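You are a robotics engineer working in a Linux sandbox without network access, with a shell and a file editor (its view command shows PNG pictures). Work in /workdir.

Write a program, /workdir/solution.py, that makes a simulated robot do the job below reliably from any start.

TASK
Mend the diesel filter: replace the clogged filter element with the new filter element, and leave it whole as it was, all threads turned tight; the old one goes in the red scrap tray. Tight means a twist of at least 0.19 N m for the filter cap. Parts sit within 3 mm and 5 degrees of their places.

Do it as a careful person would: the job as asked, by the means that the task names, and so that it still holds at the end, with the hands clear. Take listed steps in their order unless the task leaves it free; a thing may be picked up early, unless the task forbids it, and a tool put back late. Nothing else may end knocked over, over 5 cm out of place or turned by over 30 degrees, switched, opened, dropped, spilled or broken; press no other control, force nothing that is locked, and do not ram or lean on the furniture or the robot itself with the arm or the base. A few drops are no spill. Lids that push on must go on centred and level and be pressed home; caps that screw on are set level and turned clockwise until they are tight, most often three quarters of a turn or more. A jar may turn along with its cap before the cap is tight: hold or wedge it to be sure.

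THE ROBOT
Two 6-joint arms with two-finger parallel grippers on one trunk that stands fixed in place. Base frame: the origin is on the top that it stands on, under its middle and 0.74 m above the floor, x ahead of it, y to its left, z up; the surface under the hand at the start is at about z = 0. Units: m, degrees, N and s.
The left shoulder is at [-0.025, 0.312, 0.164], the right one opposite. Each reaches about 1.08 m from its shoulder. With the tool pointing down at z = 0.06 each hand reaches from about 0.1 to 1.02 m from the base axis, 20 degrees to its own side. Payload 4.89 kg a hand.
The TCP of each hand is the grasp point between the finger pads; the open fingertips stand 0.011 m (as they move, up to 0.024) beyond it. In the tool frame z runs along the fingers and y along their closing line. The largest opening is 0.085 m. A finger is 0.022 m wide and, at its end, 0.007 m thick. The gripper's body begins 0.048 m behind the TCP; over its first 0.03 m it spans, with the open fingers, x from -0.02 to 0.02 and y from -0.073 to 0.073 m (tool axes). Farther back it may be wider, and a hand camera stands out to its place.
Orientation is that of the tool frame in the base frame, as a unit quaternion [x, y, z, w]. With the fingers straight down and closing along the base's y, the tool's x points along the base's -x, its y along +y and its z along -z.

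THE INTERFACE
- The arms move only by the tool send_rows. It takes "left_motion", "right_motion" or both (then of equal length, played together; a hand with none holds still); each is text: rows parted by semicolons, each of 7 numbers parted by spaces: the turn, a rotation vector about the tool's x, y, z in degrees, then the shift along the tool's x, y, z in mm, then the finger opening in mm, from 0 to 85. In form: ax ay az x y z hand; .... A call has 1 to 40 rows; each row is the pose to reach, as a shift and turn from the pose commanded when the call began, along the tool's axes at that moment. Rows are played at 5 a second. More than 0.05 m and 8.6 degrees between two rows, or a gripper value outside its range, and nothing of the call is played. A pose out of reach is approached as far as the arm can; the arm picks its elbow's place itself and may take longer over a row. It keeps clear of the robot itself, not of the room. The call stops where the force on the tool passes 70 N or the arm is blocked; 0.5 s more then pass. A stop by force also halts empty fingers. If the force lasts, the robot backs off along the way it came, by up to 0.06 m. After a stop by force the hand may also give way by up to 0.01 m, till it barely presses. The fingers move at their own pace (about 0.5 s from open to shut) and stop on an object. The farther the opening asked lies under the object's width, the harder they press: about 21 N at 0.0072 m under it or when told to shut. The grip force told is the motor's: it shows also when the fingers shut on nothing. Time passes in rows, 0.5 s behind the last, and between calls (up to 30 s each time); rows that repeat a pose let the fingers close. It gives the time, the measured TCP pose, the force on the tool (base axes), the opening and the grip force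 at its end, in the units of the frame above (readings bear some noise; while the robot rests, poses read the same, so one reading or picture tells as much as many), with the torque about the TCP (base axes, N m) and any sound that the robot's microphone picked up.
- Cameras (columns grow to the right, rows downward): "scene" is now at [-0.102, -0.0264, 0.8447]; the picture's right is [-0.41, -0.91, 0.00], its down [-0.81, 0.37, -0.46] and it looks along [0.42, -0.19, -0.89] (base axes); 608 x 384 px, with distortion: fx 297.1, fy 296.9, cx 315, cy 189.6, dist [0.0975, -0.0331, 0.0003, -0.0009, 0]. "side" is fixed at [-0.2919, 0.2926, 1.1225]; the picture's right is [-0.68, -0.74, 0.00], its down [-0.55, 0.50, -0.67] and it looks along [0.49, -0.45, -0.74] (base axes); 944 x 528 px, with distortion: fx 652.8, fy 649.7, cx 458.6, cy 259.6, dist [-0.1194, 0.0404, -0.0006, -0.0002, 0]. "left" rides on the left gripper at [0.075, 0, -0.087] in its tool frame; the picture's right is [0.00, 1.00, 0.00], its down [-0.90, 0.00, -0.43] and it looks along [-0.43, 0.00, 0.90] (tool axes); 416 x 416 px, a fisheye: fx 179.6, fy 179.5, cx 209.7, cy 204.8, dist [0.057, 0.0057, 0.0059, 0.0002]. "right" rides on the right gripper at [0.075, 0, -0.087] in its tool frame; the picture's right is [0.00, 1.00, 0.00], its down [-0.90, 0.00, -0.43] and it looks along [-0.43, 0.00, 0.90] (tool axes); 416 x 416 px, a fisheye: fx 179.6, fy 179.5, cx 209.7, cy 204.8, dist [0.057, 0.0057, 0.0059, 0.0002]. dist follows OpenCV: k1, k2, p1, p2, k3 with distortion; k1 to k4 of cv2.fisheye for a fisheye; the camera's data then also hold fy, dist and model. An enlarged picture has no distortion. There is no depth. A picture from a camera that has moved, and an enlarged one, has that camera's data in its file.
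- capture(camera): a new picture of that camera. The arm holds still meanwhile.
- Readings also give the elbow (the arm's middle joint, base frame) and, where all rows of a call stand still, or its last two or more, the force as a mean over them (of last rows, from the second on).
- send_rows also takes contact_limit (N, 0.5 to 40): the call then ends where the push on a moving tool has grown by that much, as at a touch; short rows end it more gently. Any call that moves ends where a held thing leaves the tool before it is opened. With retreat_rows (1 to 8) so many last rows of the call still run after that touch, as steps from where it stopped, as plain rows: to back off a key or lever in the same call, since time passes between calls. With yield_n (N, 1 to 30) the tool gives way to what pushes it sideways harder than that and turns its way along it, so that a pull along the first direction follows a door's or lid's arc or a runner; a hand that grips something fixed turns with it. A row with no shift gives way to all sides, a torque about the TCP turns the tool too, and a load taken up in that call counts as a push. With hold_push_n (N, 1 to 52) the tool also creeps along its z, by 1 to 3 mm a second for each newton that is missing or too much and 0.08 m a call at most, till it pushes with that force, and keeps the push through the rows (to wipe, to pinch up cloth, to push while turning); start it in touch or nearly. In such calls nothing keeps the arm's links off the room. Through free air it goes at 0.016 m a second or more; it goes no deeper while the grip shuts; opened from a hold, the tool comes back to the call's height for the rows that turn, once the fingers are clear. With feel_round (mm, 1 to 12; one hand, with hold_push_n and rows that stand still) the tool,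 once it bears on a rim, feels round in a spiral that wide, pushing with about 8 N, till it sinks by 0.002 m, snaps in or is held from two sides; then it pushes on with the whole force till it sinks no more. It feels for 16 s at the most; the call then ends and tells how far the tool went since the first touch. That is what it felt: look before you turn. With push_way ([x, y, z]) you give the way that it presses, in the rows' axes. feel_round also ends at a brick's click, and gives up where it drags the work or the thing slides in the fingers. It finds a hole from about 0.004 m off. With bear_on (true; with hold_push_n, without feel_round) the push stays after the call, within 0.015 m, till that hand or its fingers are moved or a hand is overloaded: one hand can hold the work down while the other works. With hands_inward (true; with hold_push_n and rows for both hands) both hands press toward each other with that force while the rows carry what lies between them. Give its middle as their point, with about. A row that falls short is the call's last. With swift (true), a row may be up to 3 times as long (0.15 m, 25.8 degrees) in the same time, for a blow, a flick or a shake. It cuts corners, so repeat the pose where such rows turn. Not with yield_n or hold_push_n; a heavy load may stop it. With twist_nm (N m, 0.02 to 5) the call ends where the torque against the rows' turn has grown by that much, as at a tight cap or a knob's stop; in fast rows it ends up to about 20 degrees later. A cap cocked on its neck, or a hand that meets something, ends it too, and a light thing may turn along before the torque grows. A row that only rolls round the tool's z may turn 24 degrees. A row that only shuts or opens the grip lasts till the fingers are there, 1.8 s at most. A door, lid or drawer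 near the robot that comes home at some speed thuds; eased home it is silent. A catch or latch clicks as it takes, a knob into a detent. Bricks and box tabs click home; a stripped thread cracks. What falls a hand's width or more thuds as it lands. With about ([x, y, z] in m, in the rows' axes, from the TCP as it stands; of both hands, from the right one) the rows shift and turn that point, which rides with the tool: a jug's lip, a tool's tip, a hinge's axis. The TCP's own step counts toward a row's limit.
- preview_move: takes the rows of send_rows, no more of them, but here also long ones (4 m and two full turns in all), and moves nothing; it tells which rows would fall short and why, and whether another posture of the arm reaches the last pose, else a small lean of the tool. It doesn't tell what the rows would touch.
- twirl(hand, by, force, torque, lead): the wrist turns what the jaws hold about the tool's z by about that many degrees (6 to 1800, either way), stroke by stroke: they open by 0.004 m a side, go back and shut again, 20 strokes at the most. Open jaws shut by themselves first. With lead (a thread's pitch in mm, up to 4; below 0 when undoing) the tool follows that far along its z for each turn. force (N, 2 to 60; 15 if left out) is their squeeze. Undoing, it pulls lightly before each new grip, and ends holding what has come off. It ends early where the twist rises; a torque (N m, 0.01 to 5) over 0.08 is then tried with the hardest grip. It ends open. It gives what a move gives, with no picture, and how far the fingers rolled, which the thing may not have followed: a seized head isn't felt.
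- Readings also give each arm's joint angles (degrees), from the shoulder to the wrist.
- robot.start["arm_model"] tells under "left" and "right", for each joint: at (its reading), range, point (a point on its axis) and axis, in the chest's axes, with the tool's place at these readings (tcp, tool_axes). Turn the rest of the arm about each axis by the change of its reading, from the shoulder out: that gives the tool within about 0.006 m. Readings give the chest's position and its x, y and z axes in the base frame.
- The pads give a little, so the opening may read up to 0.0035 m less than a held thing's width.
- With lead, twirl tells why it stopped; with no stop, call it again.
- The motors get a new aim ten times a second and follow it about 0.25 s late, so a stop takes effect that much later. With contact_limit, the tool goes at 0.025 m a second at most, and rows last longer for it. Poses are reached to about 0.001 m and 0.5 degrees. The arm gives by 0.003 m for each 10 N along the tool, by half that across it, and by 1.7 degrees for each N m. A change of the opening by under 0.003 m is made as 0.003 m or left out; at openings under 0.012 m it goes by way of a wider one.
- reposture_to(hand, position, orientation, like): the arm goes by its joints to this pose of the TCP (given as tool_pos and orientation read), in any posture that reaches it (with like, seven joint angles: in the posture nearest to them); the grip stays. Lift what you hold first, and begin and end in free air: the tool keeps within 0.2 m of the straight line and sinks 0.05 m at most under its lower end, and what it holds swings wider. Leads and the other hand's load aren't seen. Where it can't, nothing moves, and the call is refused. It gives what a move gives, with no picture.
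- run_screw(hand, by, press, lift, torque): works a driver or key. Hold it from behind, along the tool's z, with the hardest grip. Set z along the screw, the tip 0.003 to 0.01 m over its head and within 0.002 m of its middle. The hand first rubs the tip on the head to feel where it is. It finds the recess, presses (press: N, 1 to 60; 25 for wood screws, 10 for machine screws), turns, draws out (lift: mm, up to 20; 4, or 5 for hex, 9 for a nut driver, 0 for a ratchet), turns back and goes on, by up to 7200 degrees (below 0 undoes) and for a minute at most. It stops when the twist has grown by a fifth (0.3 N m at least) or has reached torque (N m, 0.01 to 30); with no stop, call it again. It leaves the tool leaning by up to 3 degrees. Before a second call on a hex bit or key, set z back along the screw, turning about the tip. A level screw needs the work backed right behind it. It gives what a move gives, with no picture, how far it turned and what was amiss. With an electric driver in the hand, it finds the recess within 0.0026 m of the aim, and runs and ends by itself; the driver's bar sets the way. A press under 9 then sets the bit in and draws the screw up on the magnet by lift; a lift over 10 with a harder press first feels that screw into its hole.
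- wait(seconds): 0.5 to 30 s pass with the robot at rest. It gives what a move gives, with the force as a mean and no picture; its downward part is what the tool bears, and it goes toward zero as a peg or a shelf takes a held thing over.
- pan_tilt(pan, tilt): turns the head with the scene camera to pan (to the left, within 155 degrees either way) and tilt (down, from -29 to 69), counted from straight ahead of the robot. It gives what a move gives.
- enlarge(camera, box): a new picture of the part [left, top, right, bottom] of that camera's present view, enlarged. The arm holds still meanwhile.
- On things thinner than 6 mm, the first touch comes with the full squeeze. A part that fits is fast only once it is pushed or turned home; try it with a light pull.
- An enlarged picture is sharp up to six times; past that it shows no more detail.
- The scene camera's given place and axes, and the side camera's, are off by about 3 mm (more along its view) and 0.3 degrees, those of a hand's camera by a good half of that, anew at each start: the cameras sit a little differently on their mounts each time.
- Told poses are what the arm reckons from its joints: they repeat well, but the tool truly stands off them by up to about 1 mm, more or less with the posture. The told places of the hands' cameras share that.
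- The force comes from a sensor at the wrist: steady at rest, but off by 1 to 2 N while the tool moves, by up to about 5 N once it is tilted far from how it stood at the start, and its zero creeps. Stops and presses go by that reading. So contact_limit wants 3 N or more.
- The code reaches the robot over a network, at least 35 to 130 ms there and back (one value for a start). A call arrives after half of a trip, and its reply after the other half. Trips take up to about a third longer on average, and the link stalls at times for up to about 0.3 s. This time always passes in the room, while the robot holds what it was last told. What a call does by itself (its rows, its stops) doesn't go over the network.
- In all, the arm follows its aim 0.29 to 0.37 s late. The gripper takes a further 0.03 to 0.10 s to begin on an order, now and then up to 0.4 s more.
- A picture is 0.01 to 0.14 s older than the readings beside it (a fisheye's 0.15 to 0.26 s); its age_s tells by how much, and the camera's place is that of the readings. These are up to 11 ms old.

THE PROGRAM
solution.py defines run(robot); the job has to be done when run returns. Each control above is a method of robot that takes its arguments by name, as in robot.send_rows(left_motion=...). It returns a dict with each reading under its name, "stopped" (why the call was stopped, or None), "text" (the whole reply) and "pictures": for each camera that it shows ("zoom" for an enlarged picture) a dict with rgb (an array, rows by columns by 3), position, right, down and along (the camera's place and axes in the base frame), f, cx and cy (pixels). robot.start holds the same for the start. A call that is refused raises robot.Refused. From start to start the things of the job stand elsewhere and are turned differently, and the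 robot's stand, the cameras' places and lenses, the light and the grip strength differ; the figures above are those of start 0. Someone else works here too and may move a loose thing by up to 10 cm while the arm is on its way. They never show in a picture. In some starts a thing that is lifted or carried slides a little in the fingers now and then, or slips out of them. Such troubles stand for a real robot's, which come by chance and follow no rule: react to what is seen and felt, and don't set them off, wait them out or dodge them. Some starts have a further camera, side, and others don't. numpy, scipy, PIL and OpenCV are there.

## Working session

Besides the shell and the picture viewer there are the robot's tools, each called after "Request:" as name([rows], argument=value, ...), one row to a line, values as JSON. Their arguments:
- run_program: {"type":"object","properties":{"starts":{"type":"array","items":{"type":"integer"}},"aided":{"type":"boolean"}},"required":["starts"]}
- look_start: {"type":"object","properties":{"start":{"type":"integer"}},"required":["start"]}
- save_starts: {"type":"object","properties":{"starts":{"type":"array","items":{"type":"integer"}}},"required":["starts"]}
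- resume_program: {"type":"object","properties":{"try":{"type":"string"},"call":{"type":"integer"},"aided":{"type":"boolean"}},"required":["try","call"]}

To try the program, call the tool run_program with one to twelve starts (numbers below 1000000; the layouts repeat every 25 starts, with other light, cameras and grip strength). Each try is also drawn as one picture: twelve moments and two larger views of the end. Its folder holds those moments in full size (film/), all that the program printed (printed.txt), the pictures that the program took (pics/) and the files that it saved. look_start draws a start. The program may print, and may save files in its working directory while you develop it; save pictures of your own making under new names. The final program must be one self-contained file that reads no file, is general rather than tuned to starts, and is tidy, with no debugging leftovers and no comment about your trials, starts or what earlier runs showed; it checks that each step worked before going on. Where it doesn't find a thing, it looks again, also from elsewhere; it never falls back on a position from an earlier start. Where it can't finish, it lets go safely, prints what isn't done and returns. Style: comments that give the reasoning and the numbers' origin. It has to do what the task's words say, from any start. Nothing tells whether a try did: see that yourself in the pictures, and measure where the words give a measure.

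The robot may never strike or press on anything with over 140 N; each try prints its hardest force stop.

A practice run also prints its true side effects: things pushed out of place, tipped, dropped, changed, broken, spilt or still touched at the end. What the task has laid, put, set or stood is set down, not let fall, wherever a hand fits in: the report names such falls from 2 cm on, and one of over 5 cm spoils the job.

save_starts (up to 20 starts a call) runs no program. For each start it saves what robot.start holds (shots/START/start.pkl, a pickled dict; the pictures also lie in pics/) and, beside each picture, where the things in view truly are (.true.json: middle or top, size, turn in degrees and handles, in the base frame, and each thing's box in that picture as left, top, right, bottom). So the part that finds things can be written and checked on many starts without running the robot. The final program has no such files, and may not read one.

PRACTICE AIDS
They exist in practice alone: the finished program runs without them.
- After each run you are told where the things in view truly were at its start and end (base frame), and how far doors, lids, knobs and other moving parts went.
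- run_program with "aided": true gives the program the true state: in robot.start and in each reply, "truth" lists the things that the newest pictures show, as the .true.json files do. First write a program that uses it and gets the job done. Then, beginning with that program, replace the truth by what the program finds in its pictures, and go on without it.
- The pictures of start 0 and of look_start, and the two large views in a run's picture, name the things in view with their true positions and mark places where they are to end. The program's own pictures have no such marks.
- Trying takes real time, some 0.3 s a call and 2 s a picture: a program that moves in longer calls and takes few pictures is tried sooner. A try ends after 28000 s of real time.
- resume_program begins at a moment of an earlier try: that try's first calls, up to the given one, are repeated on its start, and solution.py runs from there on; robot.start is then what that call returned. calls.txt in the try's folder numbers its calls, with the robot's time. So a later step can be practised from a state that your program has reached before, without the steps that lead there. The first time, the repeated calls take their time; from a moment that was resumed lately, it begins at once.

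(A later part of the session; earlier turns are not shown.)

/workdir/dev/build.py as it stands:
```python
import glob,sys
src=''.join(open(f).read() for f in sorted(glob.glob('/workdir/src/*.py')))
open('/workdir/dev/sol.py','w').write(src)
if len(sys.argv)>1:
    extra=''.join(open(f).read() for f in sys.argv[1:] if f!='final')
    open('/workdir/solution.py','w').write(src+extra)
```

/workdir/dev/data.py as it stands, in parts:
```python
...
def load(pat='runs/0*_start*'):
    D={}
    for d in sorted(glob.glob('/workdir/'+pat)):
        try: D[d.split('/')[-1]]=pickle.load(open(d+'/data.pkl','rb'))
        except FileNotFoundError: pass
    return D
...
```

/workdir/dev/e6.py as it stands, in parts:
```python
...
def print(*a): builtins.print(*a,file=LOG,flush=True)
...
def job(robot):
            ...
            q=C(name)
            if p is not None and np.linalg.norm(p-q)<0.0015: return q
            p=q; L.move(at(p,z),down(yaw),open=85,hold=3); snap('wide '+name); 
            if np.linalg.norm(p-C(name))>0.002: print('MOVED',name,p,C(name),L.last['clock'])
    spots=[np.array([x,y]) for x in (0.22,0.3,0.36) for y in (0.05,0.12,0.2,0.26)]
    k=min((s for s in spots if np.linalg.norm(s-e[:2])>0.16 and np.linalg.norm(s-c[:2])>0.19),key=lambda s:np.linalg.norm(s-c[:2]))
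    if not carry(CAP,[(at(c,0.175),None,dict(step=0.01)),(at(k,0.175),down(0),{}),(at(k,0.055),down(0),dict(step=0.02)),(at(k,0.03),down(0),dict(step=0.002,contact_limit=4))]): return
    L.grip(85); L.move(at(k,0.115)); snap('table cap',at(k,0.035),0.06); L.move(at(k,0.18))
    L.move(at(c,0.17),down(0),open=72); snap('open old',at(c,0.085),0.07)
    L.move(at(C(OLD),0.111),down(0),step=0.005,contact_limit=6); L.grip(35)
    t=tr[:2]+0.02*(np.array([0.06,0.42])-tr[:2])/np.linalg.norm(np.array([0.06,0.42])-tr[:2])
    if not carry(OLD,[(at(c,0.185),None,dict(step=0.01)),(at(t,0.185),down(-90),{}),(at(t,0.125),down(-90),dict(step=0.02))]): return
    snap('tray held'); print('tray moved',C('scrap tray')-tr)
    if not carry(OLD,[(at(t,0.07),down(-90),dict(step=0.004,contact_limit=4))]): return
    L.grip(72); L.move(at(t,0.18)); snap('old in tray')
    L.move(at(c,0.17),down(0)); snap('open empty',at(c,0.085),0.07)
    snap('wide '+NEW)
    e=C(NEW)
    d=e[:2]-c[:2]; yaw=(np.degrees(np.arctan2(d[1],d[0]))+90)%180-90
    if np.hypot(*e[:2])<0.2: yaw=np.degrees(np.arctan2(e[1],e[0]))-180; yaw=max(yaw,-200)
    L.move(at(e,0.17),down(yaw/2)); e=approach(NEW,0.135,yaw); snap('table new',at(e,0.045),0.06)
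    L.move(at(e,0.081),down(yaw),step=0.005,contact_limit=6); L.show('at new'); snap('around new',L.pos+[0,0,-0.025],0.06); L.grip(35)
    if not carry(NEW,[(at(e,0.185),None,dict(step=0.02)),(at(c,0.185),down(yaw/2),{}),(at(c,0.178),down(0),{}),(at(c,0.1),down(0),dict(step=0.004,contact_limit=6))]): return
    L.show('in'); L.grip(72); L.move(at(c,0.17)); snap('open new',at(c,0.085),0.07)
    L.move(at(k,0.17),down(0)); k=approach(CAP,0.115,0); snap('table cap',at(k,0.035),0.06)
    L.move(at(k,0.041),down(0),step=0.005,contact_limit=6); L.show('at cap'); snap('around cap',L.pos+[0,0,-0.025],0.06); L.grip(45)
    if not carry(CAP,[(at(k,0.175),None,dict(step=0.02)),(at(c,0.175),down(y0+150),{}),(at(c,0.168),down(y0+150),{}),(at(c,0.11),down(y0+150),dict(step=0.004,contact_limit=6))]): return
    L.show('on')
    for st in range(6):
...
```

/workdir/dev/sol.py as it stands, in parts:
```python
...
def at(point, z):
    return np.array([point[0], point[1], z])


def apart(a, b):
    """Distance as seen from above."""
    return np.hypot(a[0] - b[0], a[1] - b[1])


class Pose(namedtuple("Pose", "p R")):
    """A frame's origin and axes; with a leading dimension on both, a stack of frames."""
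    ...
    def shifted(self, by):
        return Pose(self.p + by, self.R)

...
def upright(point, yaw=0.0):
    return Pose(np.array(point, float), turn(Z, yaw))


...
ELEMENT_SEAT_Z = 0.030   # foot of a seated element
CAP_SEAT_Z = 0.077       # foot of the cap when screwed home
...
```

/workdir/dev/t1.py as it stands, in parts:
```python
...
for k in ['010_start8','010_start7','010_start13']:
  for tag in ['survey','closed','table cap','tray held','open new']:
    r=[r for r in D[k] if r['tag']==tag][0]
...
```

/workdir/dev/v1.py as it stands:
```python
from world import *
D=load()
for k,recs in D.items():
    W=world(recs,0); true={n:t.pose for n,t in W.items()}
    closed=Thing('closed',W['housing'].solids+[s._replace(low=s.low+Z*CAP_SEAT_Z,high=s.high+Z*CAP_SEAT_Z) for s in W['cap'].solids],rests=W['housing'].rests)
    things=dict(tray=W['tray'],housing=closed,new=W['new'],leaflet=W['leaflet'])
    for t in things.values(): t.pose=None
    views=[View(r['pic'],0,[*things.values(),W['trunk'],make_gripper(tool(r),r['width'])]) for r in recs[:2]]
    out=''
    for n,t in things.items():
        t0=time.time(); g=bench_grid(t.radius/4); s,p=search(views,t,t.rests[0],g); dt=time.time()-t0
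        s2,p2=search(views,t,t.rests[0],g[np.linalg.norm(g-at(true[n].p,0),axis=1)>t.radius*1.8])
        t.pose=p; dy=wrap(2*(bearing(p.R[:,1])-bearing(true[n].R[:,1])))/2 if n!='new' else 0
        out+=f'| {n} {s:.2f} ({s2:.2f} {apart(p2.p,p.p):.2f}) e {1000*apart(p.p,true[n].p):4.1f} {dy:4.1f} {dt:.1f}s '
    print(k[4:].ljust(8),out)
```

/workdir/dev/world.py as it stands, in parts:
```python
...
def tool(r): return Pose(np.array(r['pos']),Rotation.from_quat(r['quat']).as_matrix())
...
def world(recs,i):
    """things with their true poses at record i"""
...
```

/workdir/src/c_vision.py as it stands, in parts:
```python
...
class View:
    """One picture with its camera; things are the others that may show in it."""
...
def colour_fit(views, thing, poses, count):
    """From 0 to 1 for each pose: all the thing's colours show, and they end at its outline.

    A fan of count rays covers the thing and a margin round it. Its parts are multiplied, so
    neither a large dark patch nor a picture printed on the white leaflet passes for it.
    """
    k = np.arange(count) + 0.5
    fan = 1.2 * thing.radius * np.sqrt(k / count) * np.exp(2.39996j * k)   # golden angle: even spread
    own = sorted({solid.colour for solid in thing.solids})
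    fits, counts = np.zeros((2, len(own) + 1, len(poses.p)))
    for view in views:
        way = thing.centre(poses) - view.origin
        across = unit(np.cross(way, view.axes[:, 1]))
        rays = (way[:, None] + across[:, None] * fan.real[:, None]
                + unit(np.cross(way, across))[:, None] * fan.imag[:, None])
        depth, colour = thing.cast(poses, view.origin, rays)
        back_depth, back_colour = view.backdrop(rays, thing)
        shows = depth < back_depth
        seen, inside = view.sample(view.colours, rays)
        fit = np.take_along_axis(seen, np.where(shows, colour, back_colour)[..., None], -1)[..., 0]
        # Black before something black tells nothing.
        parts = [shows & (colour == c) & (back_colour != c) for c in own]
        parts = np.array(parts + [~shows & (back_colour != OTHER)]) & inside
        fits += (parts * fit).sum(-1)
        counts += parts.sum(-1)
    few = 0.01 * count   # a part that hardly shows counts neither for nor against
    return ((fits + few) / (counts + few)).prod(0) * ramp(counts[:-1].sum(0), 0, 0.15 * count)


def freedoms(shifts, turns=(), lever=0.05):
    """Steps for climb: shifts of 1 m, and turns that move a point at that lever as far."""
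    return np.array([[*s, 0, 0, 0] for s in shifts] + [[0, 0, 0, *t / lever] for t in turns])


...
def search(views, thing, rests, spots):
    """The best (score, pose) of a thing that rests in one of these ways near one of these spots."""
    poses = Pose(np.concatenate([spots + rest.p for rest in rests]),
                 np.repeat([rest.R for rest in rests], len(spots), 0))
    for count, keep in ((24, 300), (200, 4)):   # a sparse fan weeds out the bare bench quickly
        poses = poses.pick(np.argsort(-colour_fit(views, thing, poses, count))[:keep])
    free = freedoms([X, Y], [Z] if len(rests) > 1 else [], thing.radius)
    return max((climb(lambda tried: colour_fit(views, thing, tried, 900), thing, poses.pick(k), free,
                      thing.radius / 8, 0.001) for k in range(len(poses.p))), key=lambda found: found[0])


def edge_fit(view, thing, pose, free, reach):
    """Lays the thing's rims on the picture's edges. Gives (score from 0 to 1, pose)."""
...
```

```bash
cd /workdir && sed -i 's/own = sorted({solid.colour for solid in thing.solids})/own = sorted({solid.colour for solid in thing.solids} - {OTHER})/; s/for count, keep in ((24, 300), (200, 4))/for count, keep in ((30, 600), (200, 4))/' src/c_vision.py && cd dev && sed -i "s/things=dict(tray=W\['tray'\],housing=closed,new=W\['new'\],leaflet=W\['leaflet'\])/things=dict(tray=W['tray'],leaflet=W['leaflet'],housing=closed,new=W['new'])/" v1.py && python3 v1.py
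```

```text
start0   | tray 0.82 (0.37 0.76) e  2.1  1.4 2.1s | leaflet 0.66 (0.66 0.00) e  6.1 -1.2 2.1s | housing 0.90 (0.57 0.30) e  1.1 -1.6 2.7s | new 0.60 (0.31 0.22) e  2.4  0.0 1.0s 
start16  | tray 0.80 (0.06 0.85) e  3.7 -0.5 2.1s | leaflet 0.58 (0.44 0.22) e  5.1  0.4 2.0s | housing 0.79 (0.53 0.24) e  2.8 -0.4 2.3s | new 0.66 (0.27 0.24) e  2.1  0.0 0.9s 
start5   | tray 0.79 (0.79 0.00) e  1.4 -0.2 2.0s | leaflet 0.71 (0.23 0.62) e  4.9 -1.0 1.9s | housing 0.90 (0.58 0.34) e  5.7 -1.6 2.6s | new 0.64 (0.20 0.09) e  3.2  0.0 0.8s 
start9   | tray 0.74 (0.06 0.82) e  0.8  0.9 1.7s | leaflet 0.69 (0.25 0.49) e  4.6 -1.6 1.9s | housing 0.91 (0.63 0.30) e  1.9 -1.6 2.6s | new 0.62 (0.30 0.24) e  1.7  0.0 0.9s 
start10  | tray 0.84 (0.23 0.77) e  5.2 -0.3 2.1s | leaflet 0.75 (0.21 0.66) e  1.2 -0.4 2.1s | housing 0.91 (0.50 0.24) e  4.1 -1.1 2.6s | new 0.58 (0.25 0.42) e  7.7  0.0 0.8s 
start11  | tray 0.80 (0.06 0.81) e  0.6 -0.2 2.1s | leaflet 0.61 (0.18 0.55) e  2.6 -0.7 1.7s | housing 0.82 (0.55 0.23) e  3.4  0.0 2.4s | new 0.59 (0.25 0.45) e  1.6  0.0 0.9s 
start12  | tray 0.74 (0.15 0.82) e  2.4  0.1 2.0s | leaflet 0.75 (0.20 0.60) e  4.0 -0.6 2.1s | housing 0.84 (0.54 0.28) e  6.6 -1.8 2.7s | new 0.62 (0.23 0.22) e  5.8  0.0 1.0s 
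start13  | tray 0.80 (0.13 0.74) e  9.5  1.3 2.2s | leaflet 0.69 (0.69 0.00) e  5.3 -0.4 2.0s | housing 0.82 (0.58 0.34) e  7.3 -1.8 2.5s | new 0.64 (0.24 0.14) e  8.7  0.0 0.7s 
start14  | tray 0.76 (0.60 0.01) e  4.2 -0.8 2.0s | leaflet 0.63 (0.24 0.56) e  6.9  0.5 1.6s | housing 0.84 (0.61 0.29) e  2.8 -0.4 3.0s | new 0.56 (0.29 0.29) e  2.5  0.0 1.0s 
start18  | tray 0.72 (0.36 0.82) e  5.4 -0.5 2.3s | leaflet 0.69 (0.69 0.00) e  6.3  0.5 2.1s | housing 0.86 (0.58 0.30) e  5.1  1.1 2.4s | new 0.71 (0.34 0.13) e  5.0  0.0 1.0s 
start2   | tray 0.82 (0.06 0.82) e  2.4  1.4 2.3s | leaflet 0.58 (0.28 0.54) e 10.1  1.4 2.0s | housing 0.87 (0.54 0.31) e  1.9  0.0 2.9s | new 0.60 (0.26 0.22) e  3.7  0.0 0.8s 
start3   | tray 0.79 (0.06 0.86) e  4.6  1.1 2.4s | leaflet 0.64 (0.21 0.67) e  3.4  0.0 2.1s | housing 0.87 (0.59 0.25) e  5.9  1.3 2.4s | new 0.59 (0.29 0.24) e  4.9  0.0 0.9s 
start4   | tray 0.80 (0.06 0.84) e  2.7  0.5 1.8s | leaflet 0.64 (0.49 0.14) e  5.7  1.4 1.9s | housing 0.86 (0.57 0.24) e  0.3 -1.1 2.5s | new 0.44 (0.25 0.26) e  3.5  0.0 0.9s 
start6   | tray 0.83 (0.27 0.77) e  2.0 -1.3 2.2s | leaflet 0.69 (0.28 0.53) e  9.1 -2.2 2.1s | housing 0.83 (0.60 0.33) e  3.0  0.7 2.6s | new 0.59 (0.29 0.17) e  2.7  0.0 0.9s 
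start7   | tray 0.86 (0.37 0.79) e  5.4 -1.1 2.0s | leaflet 0.60 (0.60 0.00) e  2.8 -1.0 1.9s | housing 0.93 (0.53 0.30) e  2.8 -1.8 2.2s | new 0.71 (0.27 0.23) e  4.1  0.0 1.0s 
start8   | tray 0.77 (0.06 0.82) e  2.6  0.9 2.4s | leaflet 0.62 (0.24 0.67) e  3.4  0.6 2.0s | housing 0.88 (0.60 0.29) e  2.0  0.0 2.4s | new 0.64 (0.25 0.23) e  3.2  0.0 0.8s 
start17  | tray 0.78 (0.06 0.83) e  2.3  0.4 2.0s | leaflet 0.65 (0.47 0.24) e  0.2 -0.6 2.0s | housing 0.86 (0.63 0.30) e  1.3 -1.3 2.1s | new 0.64 (0.25 0.26) e  3.8  0.0 0.9s 
start19  | tray 0.84 (0.16 0.73) e  1.5 -0.7 1.8s | leaflet 0.78 (0.18 0.73) e  3.3  1.6 1.7s | housing 0.88 (0.54 0.25) e  0.8 -0.9 2.5s | new 0.62 (0.26 0.14) e  2.9  0.0 0.8s 
start26  | tray 0.80 (0.15 0.77) e  1.1  1.7 1.8s | leaflet 0.78 (0.20 0.70) e  8.3  0.5 1.8s | housing 0.88 (0.51 0.23) e  4.9 -1.6 2.6s | new 0.60 (0.27 0.26) e  4.7  0.0 0.9s 
start27  | tray 0.82 (0.06 0.84) e  5.2 -0.4 1.8s | leaflet 0.58 (0.28 0.53) e 12.4 -3.4 1.7s | housing 0.91 (0.65 0.30) e  4.0  0.4 2.3s | new 0.66 (0.29 0.22) e  1.4  0.0 0.9s 
start28  | tray 0.78 (0.06 0.85) e  3.3  1.3 2.0s | leaflet 0.65 (0.23 0.65) e  7.5  0.0 2.1s | housing 0.90 (0.60 0.26) e  0.8 -0.9 2.4s | new 0.63 (0.26 0.25) e  1.6  0.0 0.9s 
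start29  | tray 0.81 (0.06 0.84) e  3.1  0.3 2.2s | leaflet 0.64 (0.64 0.00) e  2.7 -1.1 2.0s | housing 0.87 (0.57 0.24) e  4.4  0.7 2.7s | new 0.52 (0.28 0.26) e  2.7  0.0 0.9s 
start30  | tray 0.78 (0.78 0.00) e  2.5  0.5 2.1s | leaflet 0.72 (0.20 0.53) e  0.4 -0.7 2.0s | housing 0.91 (0.58 0.37) e  6.6 -1.8 2.8s | new 0.67 (0.20 0.09) e  1.9  0.0 0.9s 
start31  | tray 0.84 (0.32 0.79) e  4.2  0.5 2.3s | leaflet 0.56 (0.25 0.54) e  2.9  0.1 2.1s | housing 0.82 (0.51 0.33) e  6.5  1.1 2.4s | new 0.65 (0.27 0.17) e  6.2  0.0 0.9s 
start32  | tray 0.83 (0.30 0.79) e  6.0 -1.1 2.0s | leaflet 0.71 (0.71 0.00) e  6.2 -1.2 1.9s | housing 0.91 (0.62 0.33) e  5.9  0.9 2.6s | new 0.59 (0.30 0.23) e  7.1  0.0 0.8s 
start33  | tray 0.78 (0.06 0.83) e  4.5  0.7 2.0s | leaflet 0.64 (0.20 0.53) e  6.2 -0.3 2.0s | housing 0.90 (0.59 0.30) e  3.1 -0.9 2.7s | new 0.66 (0.28 0.23) e  4.1  0.0 0.9s 
start34  | tray 0.76 (0.06 0.83) e  1.0  1.4 2.2s | leaflet 0.69 (0.25 0.49) e  3.8  0.1 1.9s | housing 0.91 (0.66 0.30) e  0.8 -0.9 2.6s | new 0.65 (0.29 0.24) e  0.9  0.0 0.9s 
start40  | tray 0.83 (0.18 0.74) e  3.8 -0.4 2.2s | leaflet 0.72 (0.17 0.63) e  4.8  1.0 2.2s | housing 0.91 (0.51 0.29) e  1.8 -1.3 2.7s | new 0.44 (0.28 0.26) e  4.0  0.0 0.9s 
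```

```bash
cd /workdir/dev && cat > v2.py <<'E'
from world import *
D=load()
E={}
def rel(p,q): return (p-q)*1000
for k,recs in D.items():
    est=[]
    for i in (2,3):
        W=world(recs,i); v=View(recs[i]['pic'],0,list(W.values())); cap=W['cap']; true=upright(at(cap.pose.p,CAP_SEAT_Z)); W['old'].pose=None
        q,p=edge_fit(v,cap,true.shifted([0.002,-0.002,0]),freedoms([X,Y,Z]),0.004); est.append((q,p.p,tool(recs[i])))
    axis=at((est[0][1]+est[1][1])/2,CAP_SEAT_Z)
    off=np.mean([(axis-e[1])@e[2].R for e in est],0)
    print(k[4:].ljust(8),'q',round(est[0][0],2),round(est[1][0],2),'axis err',rel(axis,true.p)[:2].round(1),'dz',[round((e[1][2]-CAP_SEAT_Z)*1000,1) for e in est],'off',(off*1000).round(1))
    E.setdefault('axis',[]).append([*rel(axis,true.p),0,min(est[0][0],est[1][0])]); E.setdefault('off',[]).append([*off*1000,0,0])
    for i,r in enumerate(recs):
        tag=r['tag']
        n={'table cap':'cap','table new':'new','open old':'old','open new':'new','held filter cap':'cap','held new filter element':'new','held clogged filter element':'old','open empty':'new'}.get(tag)
        if i==len(recs)-1 and tag=='closed': n='cap'
        if not n or (k=='011_start32' and 24<i<30) or (k=='011_start27' and i>24): continue
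        W=world(recs,i); T=tool(r); t=W[n]; true=t.pose
        if tag=='open empty': true=upright(at(axis,ELEMENT_SEAT_Z))
        if n=='cap' and apart(true.p,axis)<0.01: W['old'].pose=W['new'].pose=None
        v=View(r['pic'],T.R@off,list(W.values()))
        if tag.startswith('held'):
            g=Pose(at(T.p,true.p[2]+0.004),np.eye(3)); q,p=edge_fit(v,t,g,freedoms(T.R.T,[T.R[:,1]]),0.004)
        elif tag in('open old','open new','closed','open empty'): q,p=edge_fit(v,t,true.shifted([0.002,-0.002,0]),freedoms([X,Y,Z]),0.004)
        else: q,p=edge_fit(v,t,true.shifted([0.002,-0.002,0]),freedoms([X,Y]),0.004)
        e=rel(p.p,true.p)@T.R; tilt=np.degrees(p.R[:,2]@T.R[:,0])
        E.setdefault(tag,[]).append([*e,tilt,q])
        if np.linalg.norm(e)>3.5 and tag!='open empty' and len(sys.argv)>1: print('    ',i,tag,e.round(1),round(tilt,1),round(q,2))
np.set_printoptions(precision=2)
for tag,e in E.items():
    e=np.array(e); print(tag.ljust(28),len(e),'med',np.median(e,0),'sd',e.std(0),'min',e.min(0),'max',e.max(0))
E
time python3 v2.py
```

```text
start0   q 0.79 0.82 axis err [-0.3  0.2] dz [np.float64(-4.9), np.float64(-4.7)] off [ 1.9  1.  -4.7]
start16  q 0.81 0.84 axis err [0.1 0.4] dz [np.float64(-0.3), np.float64(-0.3)] off [ 0.1  0.8 -0.3]
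start5   q 0.79 0.82 axis err [ 1.1 -0.1] dz [np.float64(-3.5), np.float64(-3.4)] off [ 2.9  1.  -3.5]
start9   q 0.82 0.86 axis err [ 0.3 -0.2] dz [np.float64(0.1), np.float64(0.6)] off [1.2 0.1 0.4]
start10  q 0.8 0.84 axis err [0.5 0.3] dz [np.float64(-3.8), np.float64(-2.7)] off [ 2.6  0.1 -3.2]
start11  q 0.77 0.83 axis err [0.4 0.3] dz [np.float64(-4.7), np.float64(-5.2)] off [ 3.9  1.5 -4.9]
start12  q 0.8 0.78 axis err [ 0.4 -0.1] dz [np.float64(-3.0), np.float64(-3.4)] off [ 1.3  1.3 -3.1]
start13  q 0.83 0.85 axis err [ 0.4 -0.8] dz [np.float64(3.4), np.float64(2.8)] off [-2.6  3.4  3.1]
start14  q 0.81 0.86 axis err [0.2 0.2] dz [np.float64(-0.5), np.float64(-0.2)] off [ 0.3  0.6 -0.3]
start18  q 0.82 0.84 axis err [0.  0.1] dz [np.float64(-2.5), np.float64(-1.3)] off [ 0.5  2.9 -1.9]
start2   q 0.79 0.83 axis err [-0.2  0.2] dz [np.float64(-5.9), np.float64(-6.1)] off [ 2.1  1.3 -6. ]
start3   q 0.78 0.83 axis err [ 0.1 -0.3] dz [np.float64(-4.2), np.float64(-3.6)] off [ 0.5  1.3 -3.9]
start4   q 0.82 0.58 axis err [5.3 0.6] dz [np.float64(-5.1), np.float64(7.9)] off [-2.6 -0.6  1.4]
start6   q 0.8 0.79 axis err [0.  0.5] dz [np.float64(-4.0), np.float64(-3.2)] off [ 0.9  1.7 -3.6]
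start7   q 0.79 0.85 axis err [-0.3  0.4] dz [np.float64(-1.4), np.float64(-0.9)] off [ 1.5  2.1 -1.2]
start8   q 0.81 0.83 axis err [0.2 0.3] dz [np.float64(-5.5), np.float64(-4.8)] off [ 1.8  0.3 -5.1]
start17  q 0.8 0.59 axis err [5.6 0.6] dz [np.float64(-2.4), np.float64(12.7)] off [-2.3 -0.2  5.1]
start19  q 0.79 0.83 axis err [-0.5  0.8] dz [np.float64(-3.5), np.float64(-3.2)] off [ 1.9  0.8 -3.4]
start26  q 0.76 0.81 axis err [0.7 0.1] dz [np.float64(-5.2), np.float64(-5.0)] off [ 3.8  1.  -5.1]
start27  q 0.79 0.86 axis err [-0.5  0.8] dz [np.float64(-2.3), np.float64(-0.7)] off [ 1.5 -0.3 -1.5]
start28  q 0.8 0.83 axis err [-0.6  0.1] dz [np.float64(-0.8), np.float64(-1.1)] off [ 2.5 -0.2 -0.9]
start29  q 0.81 0.82 axis err [-0.   0.6] dz [np.float64(-3.9), np.float64(-2.8)] off [ 0.8  0.9 -3.3]
start30  q 0.83 0.81 axis err [-0.3 -0.2] dz [np.float64(-2.2), np.float64(-1.7)] off [ 1.   2.5 -1.9]
start31  q 0.83 0.83 axis err [-0.3  0.1] dz [np.float64(2.8), np.float64(2.9)] off [-2.1  0.4  2.9]
start32  q 0.78 0.83 axis err [-0.8 -0.8] dz [np.float64(-3.4), np.float64(-3.1)] off [ 2.5  3.2 -3.2]
start33  q 0.82 0.83 axis err [-0.1 -0.5] dz [np.float64(-2.9), np.float64(-1.6)] off [ 0.7  1.9 -2.2]
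start34  q 0.82 0.82 axis err [-0.   0.2] dz [np.float64(-2.3), np.float64(-1.3)] off [ 1.2  0.4 -1.8]
start40  q 0.8 0.84 axis err [-0.1 -0.3] dz [np.float64(-3.4), np.float64(-2.6)] off [ 0.4 -0.6 -2.9]
axis                         28 med [0.02 0.2  0.   0.   0.8 ] sd [1.46 0.41 0.   0.   0.06] min [-0.85 -0.83  0.    0.    0.58] max [5.6  0.8  0.   0.   0.83]
off                          28 med [ 1.22  0.94 -2.57  0.    0.  ] sd [1.68 1.08 2.64 0.   0.  ] min [-2.57 -0.62 -5.99  0.    0.  ] max [3.9  3.44 5.15 0.   0.  ]
held filter cap              275 med [ 0.06 -0.09 -0.3   0.06  0.77] sd [1.68 0.73 2.46 3.43 0.09] min [ -8.99  -3.01 -13.56 -17.92   0.52] max [6.16 2.9  7.4  4.8  0.87]
table cap                    55 med [ 0.25 -0.   -0.    0.    0.8 ] sd [0.89 0.63 0.   0.17 0.06] min [-3.15 -1.05 -0.01 -0.34  0.56] max [1.3  2.7  0.01 0.34 0.82]
open old                     28 med [-1.19  0.    1.62  0.11  0.8 ] sd [1.77 0.78 2.19 0.16 0.01] min [-7.6  -2.05 -2.8  -0.23  0.76] max [1.55 0.84 8.6  0.46 0.83]
held clogged filter element  168 med [-1.2  -0.22  0.55 -0.15  0.82] sd [1.76 0.48 1.8  0.77 0.03] min [-7.9  -1.44 -1.15 -6.18  0.76] max [6.8  0.87 8.35 3.61 0.89]
open empty                   28 med [ 8.33  0.53 -6.41 -0.    0.45] sd [ 8.17  2.36 12.14  0.15  0.12] min [ -7.43  -4.93 -32.43  -0.34   0.36] max [16.63  5.82 20.81  0.23  0.7 ]
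table new                    28 med [-0.4  -0.15 -0.   -0.04  0.81] sd [0.79 0.71 0.01 0.22 0.07] min [-3.1  -1.06 -0.01 -0.36  0.54] max [0.82 2.   0.02 0.35 0.88]
held new filter element      132 med [-0.65 -0.11  0.25 -0.22  0.83] sd [2.07 0.52 1.82 1.07 0.03] min [-9.78 -1.3  -1.85 -6.74  0.66] max [8.13 1.04 9.09 2.   0.91]
open new                     26 med [-0.6  -0.    0.4  -0.11  0.83] sd [1.42 0.43 1.7  0.15 0.02] min [-5.99 -0.65 -1.15 -0.46  0.79] max [1.05 1.1  6.71 0.23 0.85]
closed                       27 med [ 0.2  -0.29  0.2  -0.    0.87] sd [1.37 0.42 1.81 0.23 0.01] min [-5.36 -0.7  -1.95 -0.66  0.84] max [1.01 0.73 6.44 0.32 0.89]
real	2m23.100s
user	2m16.152s
sys	0m6.892s
```

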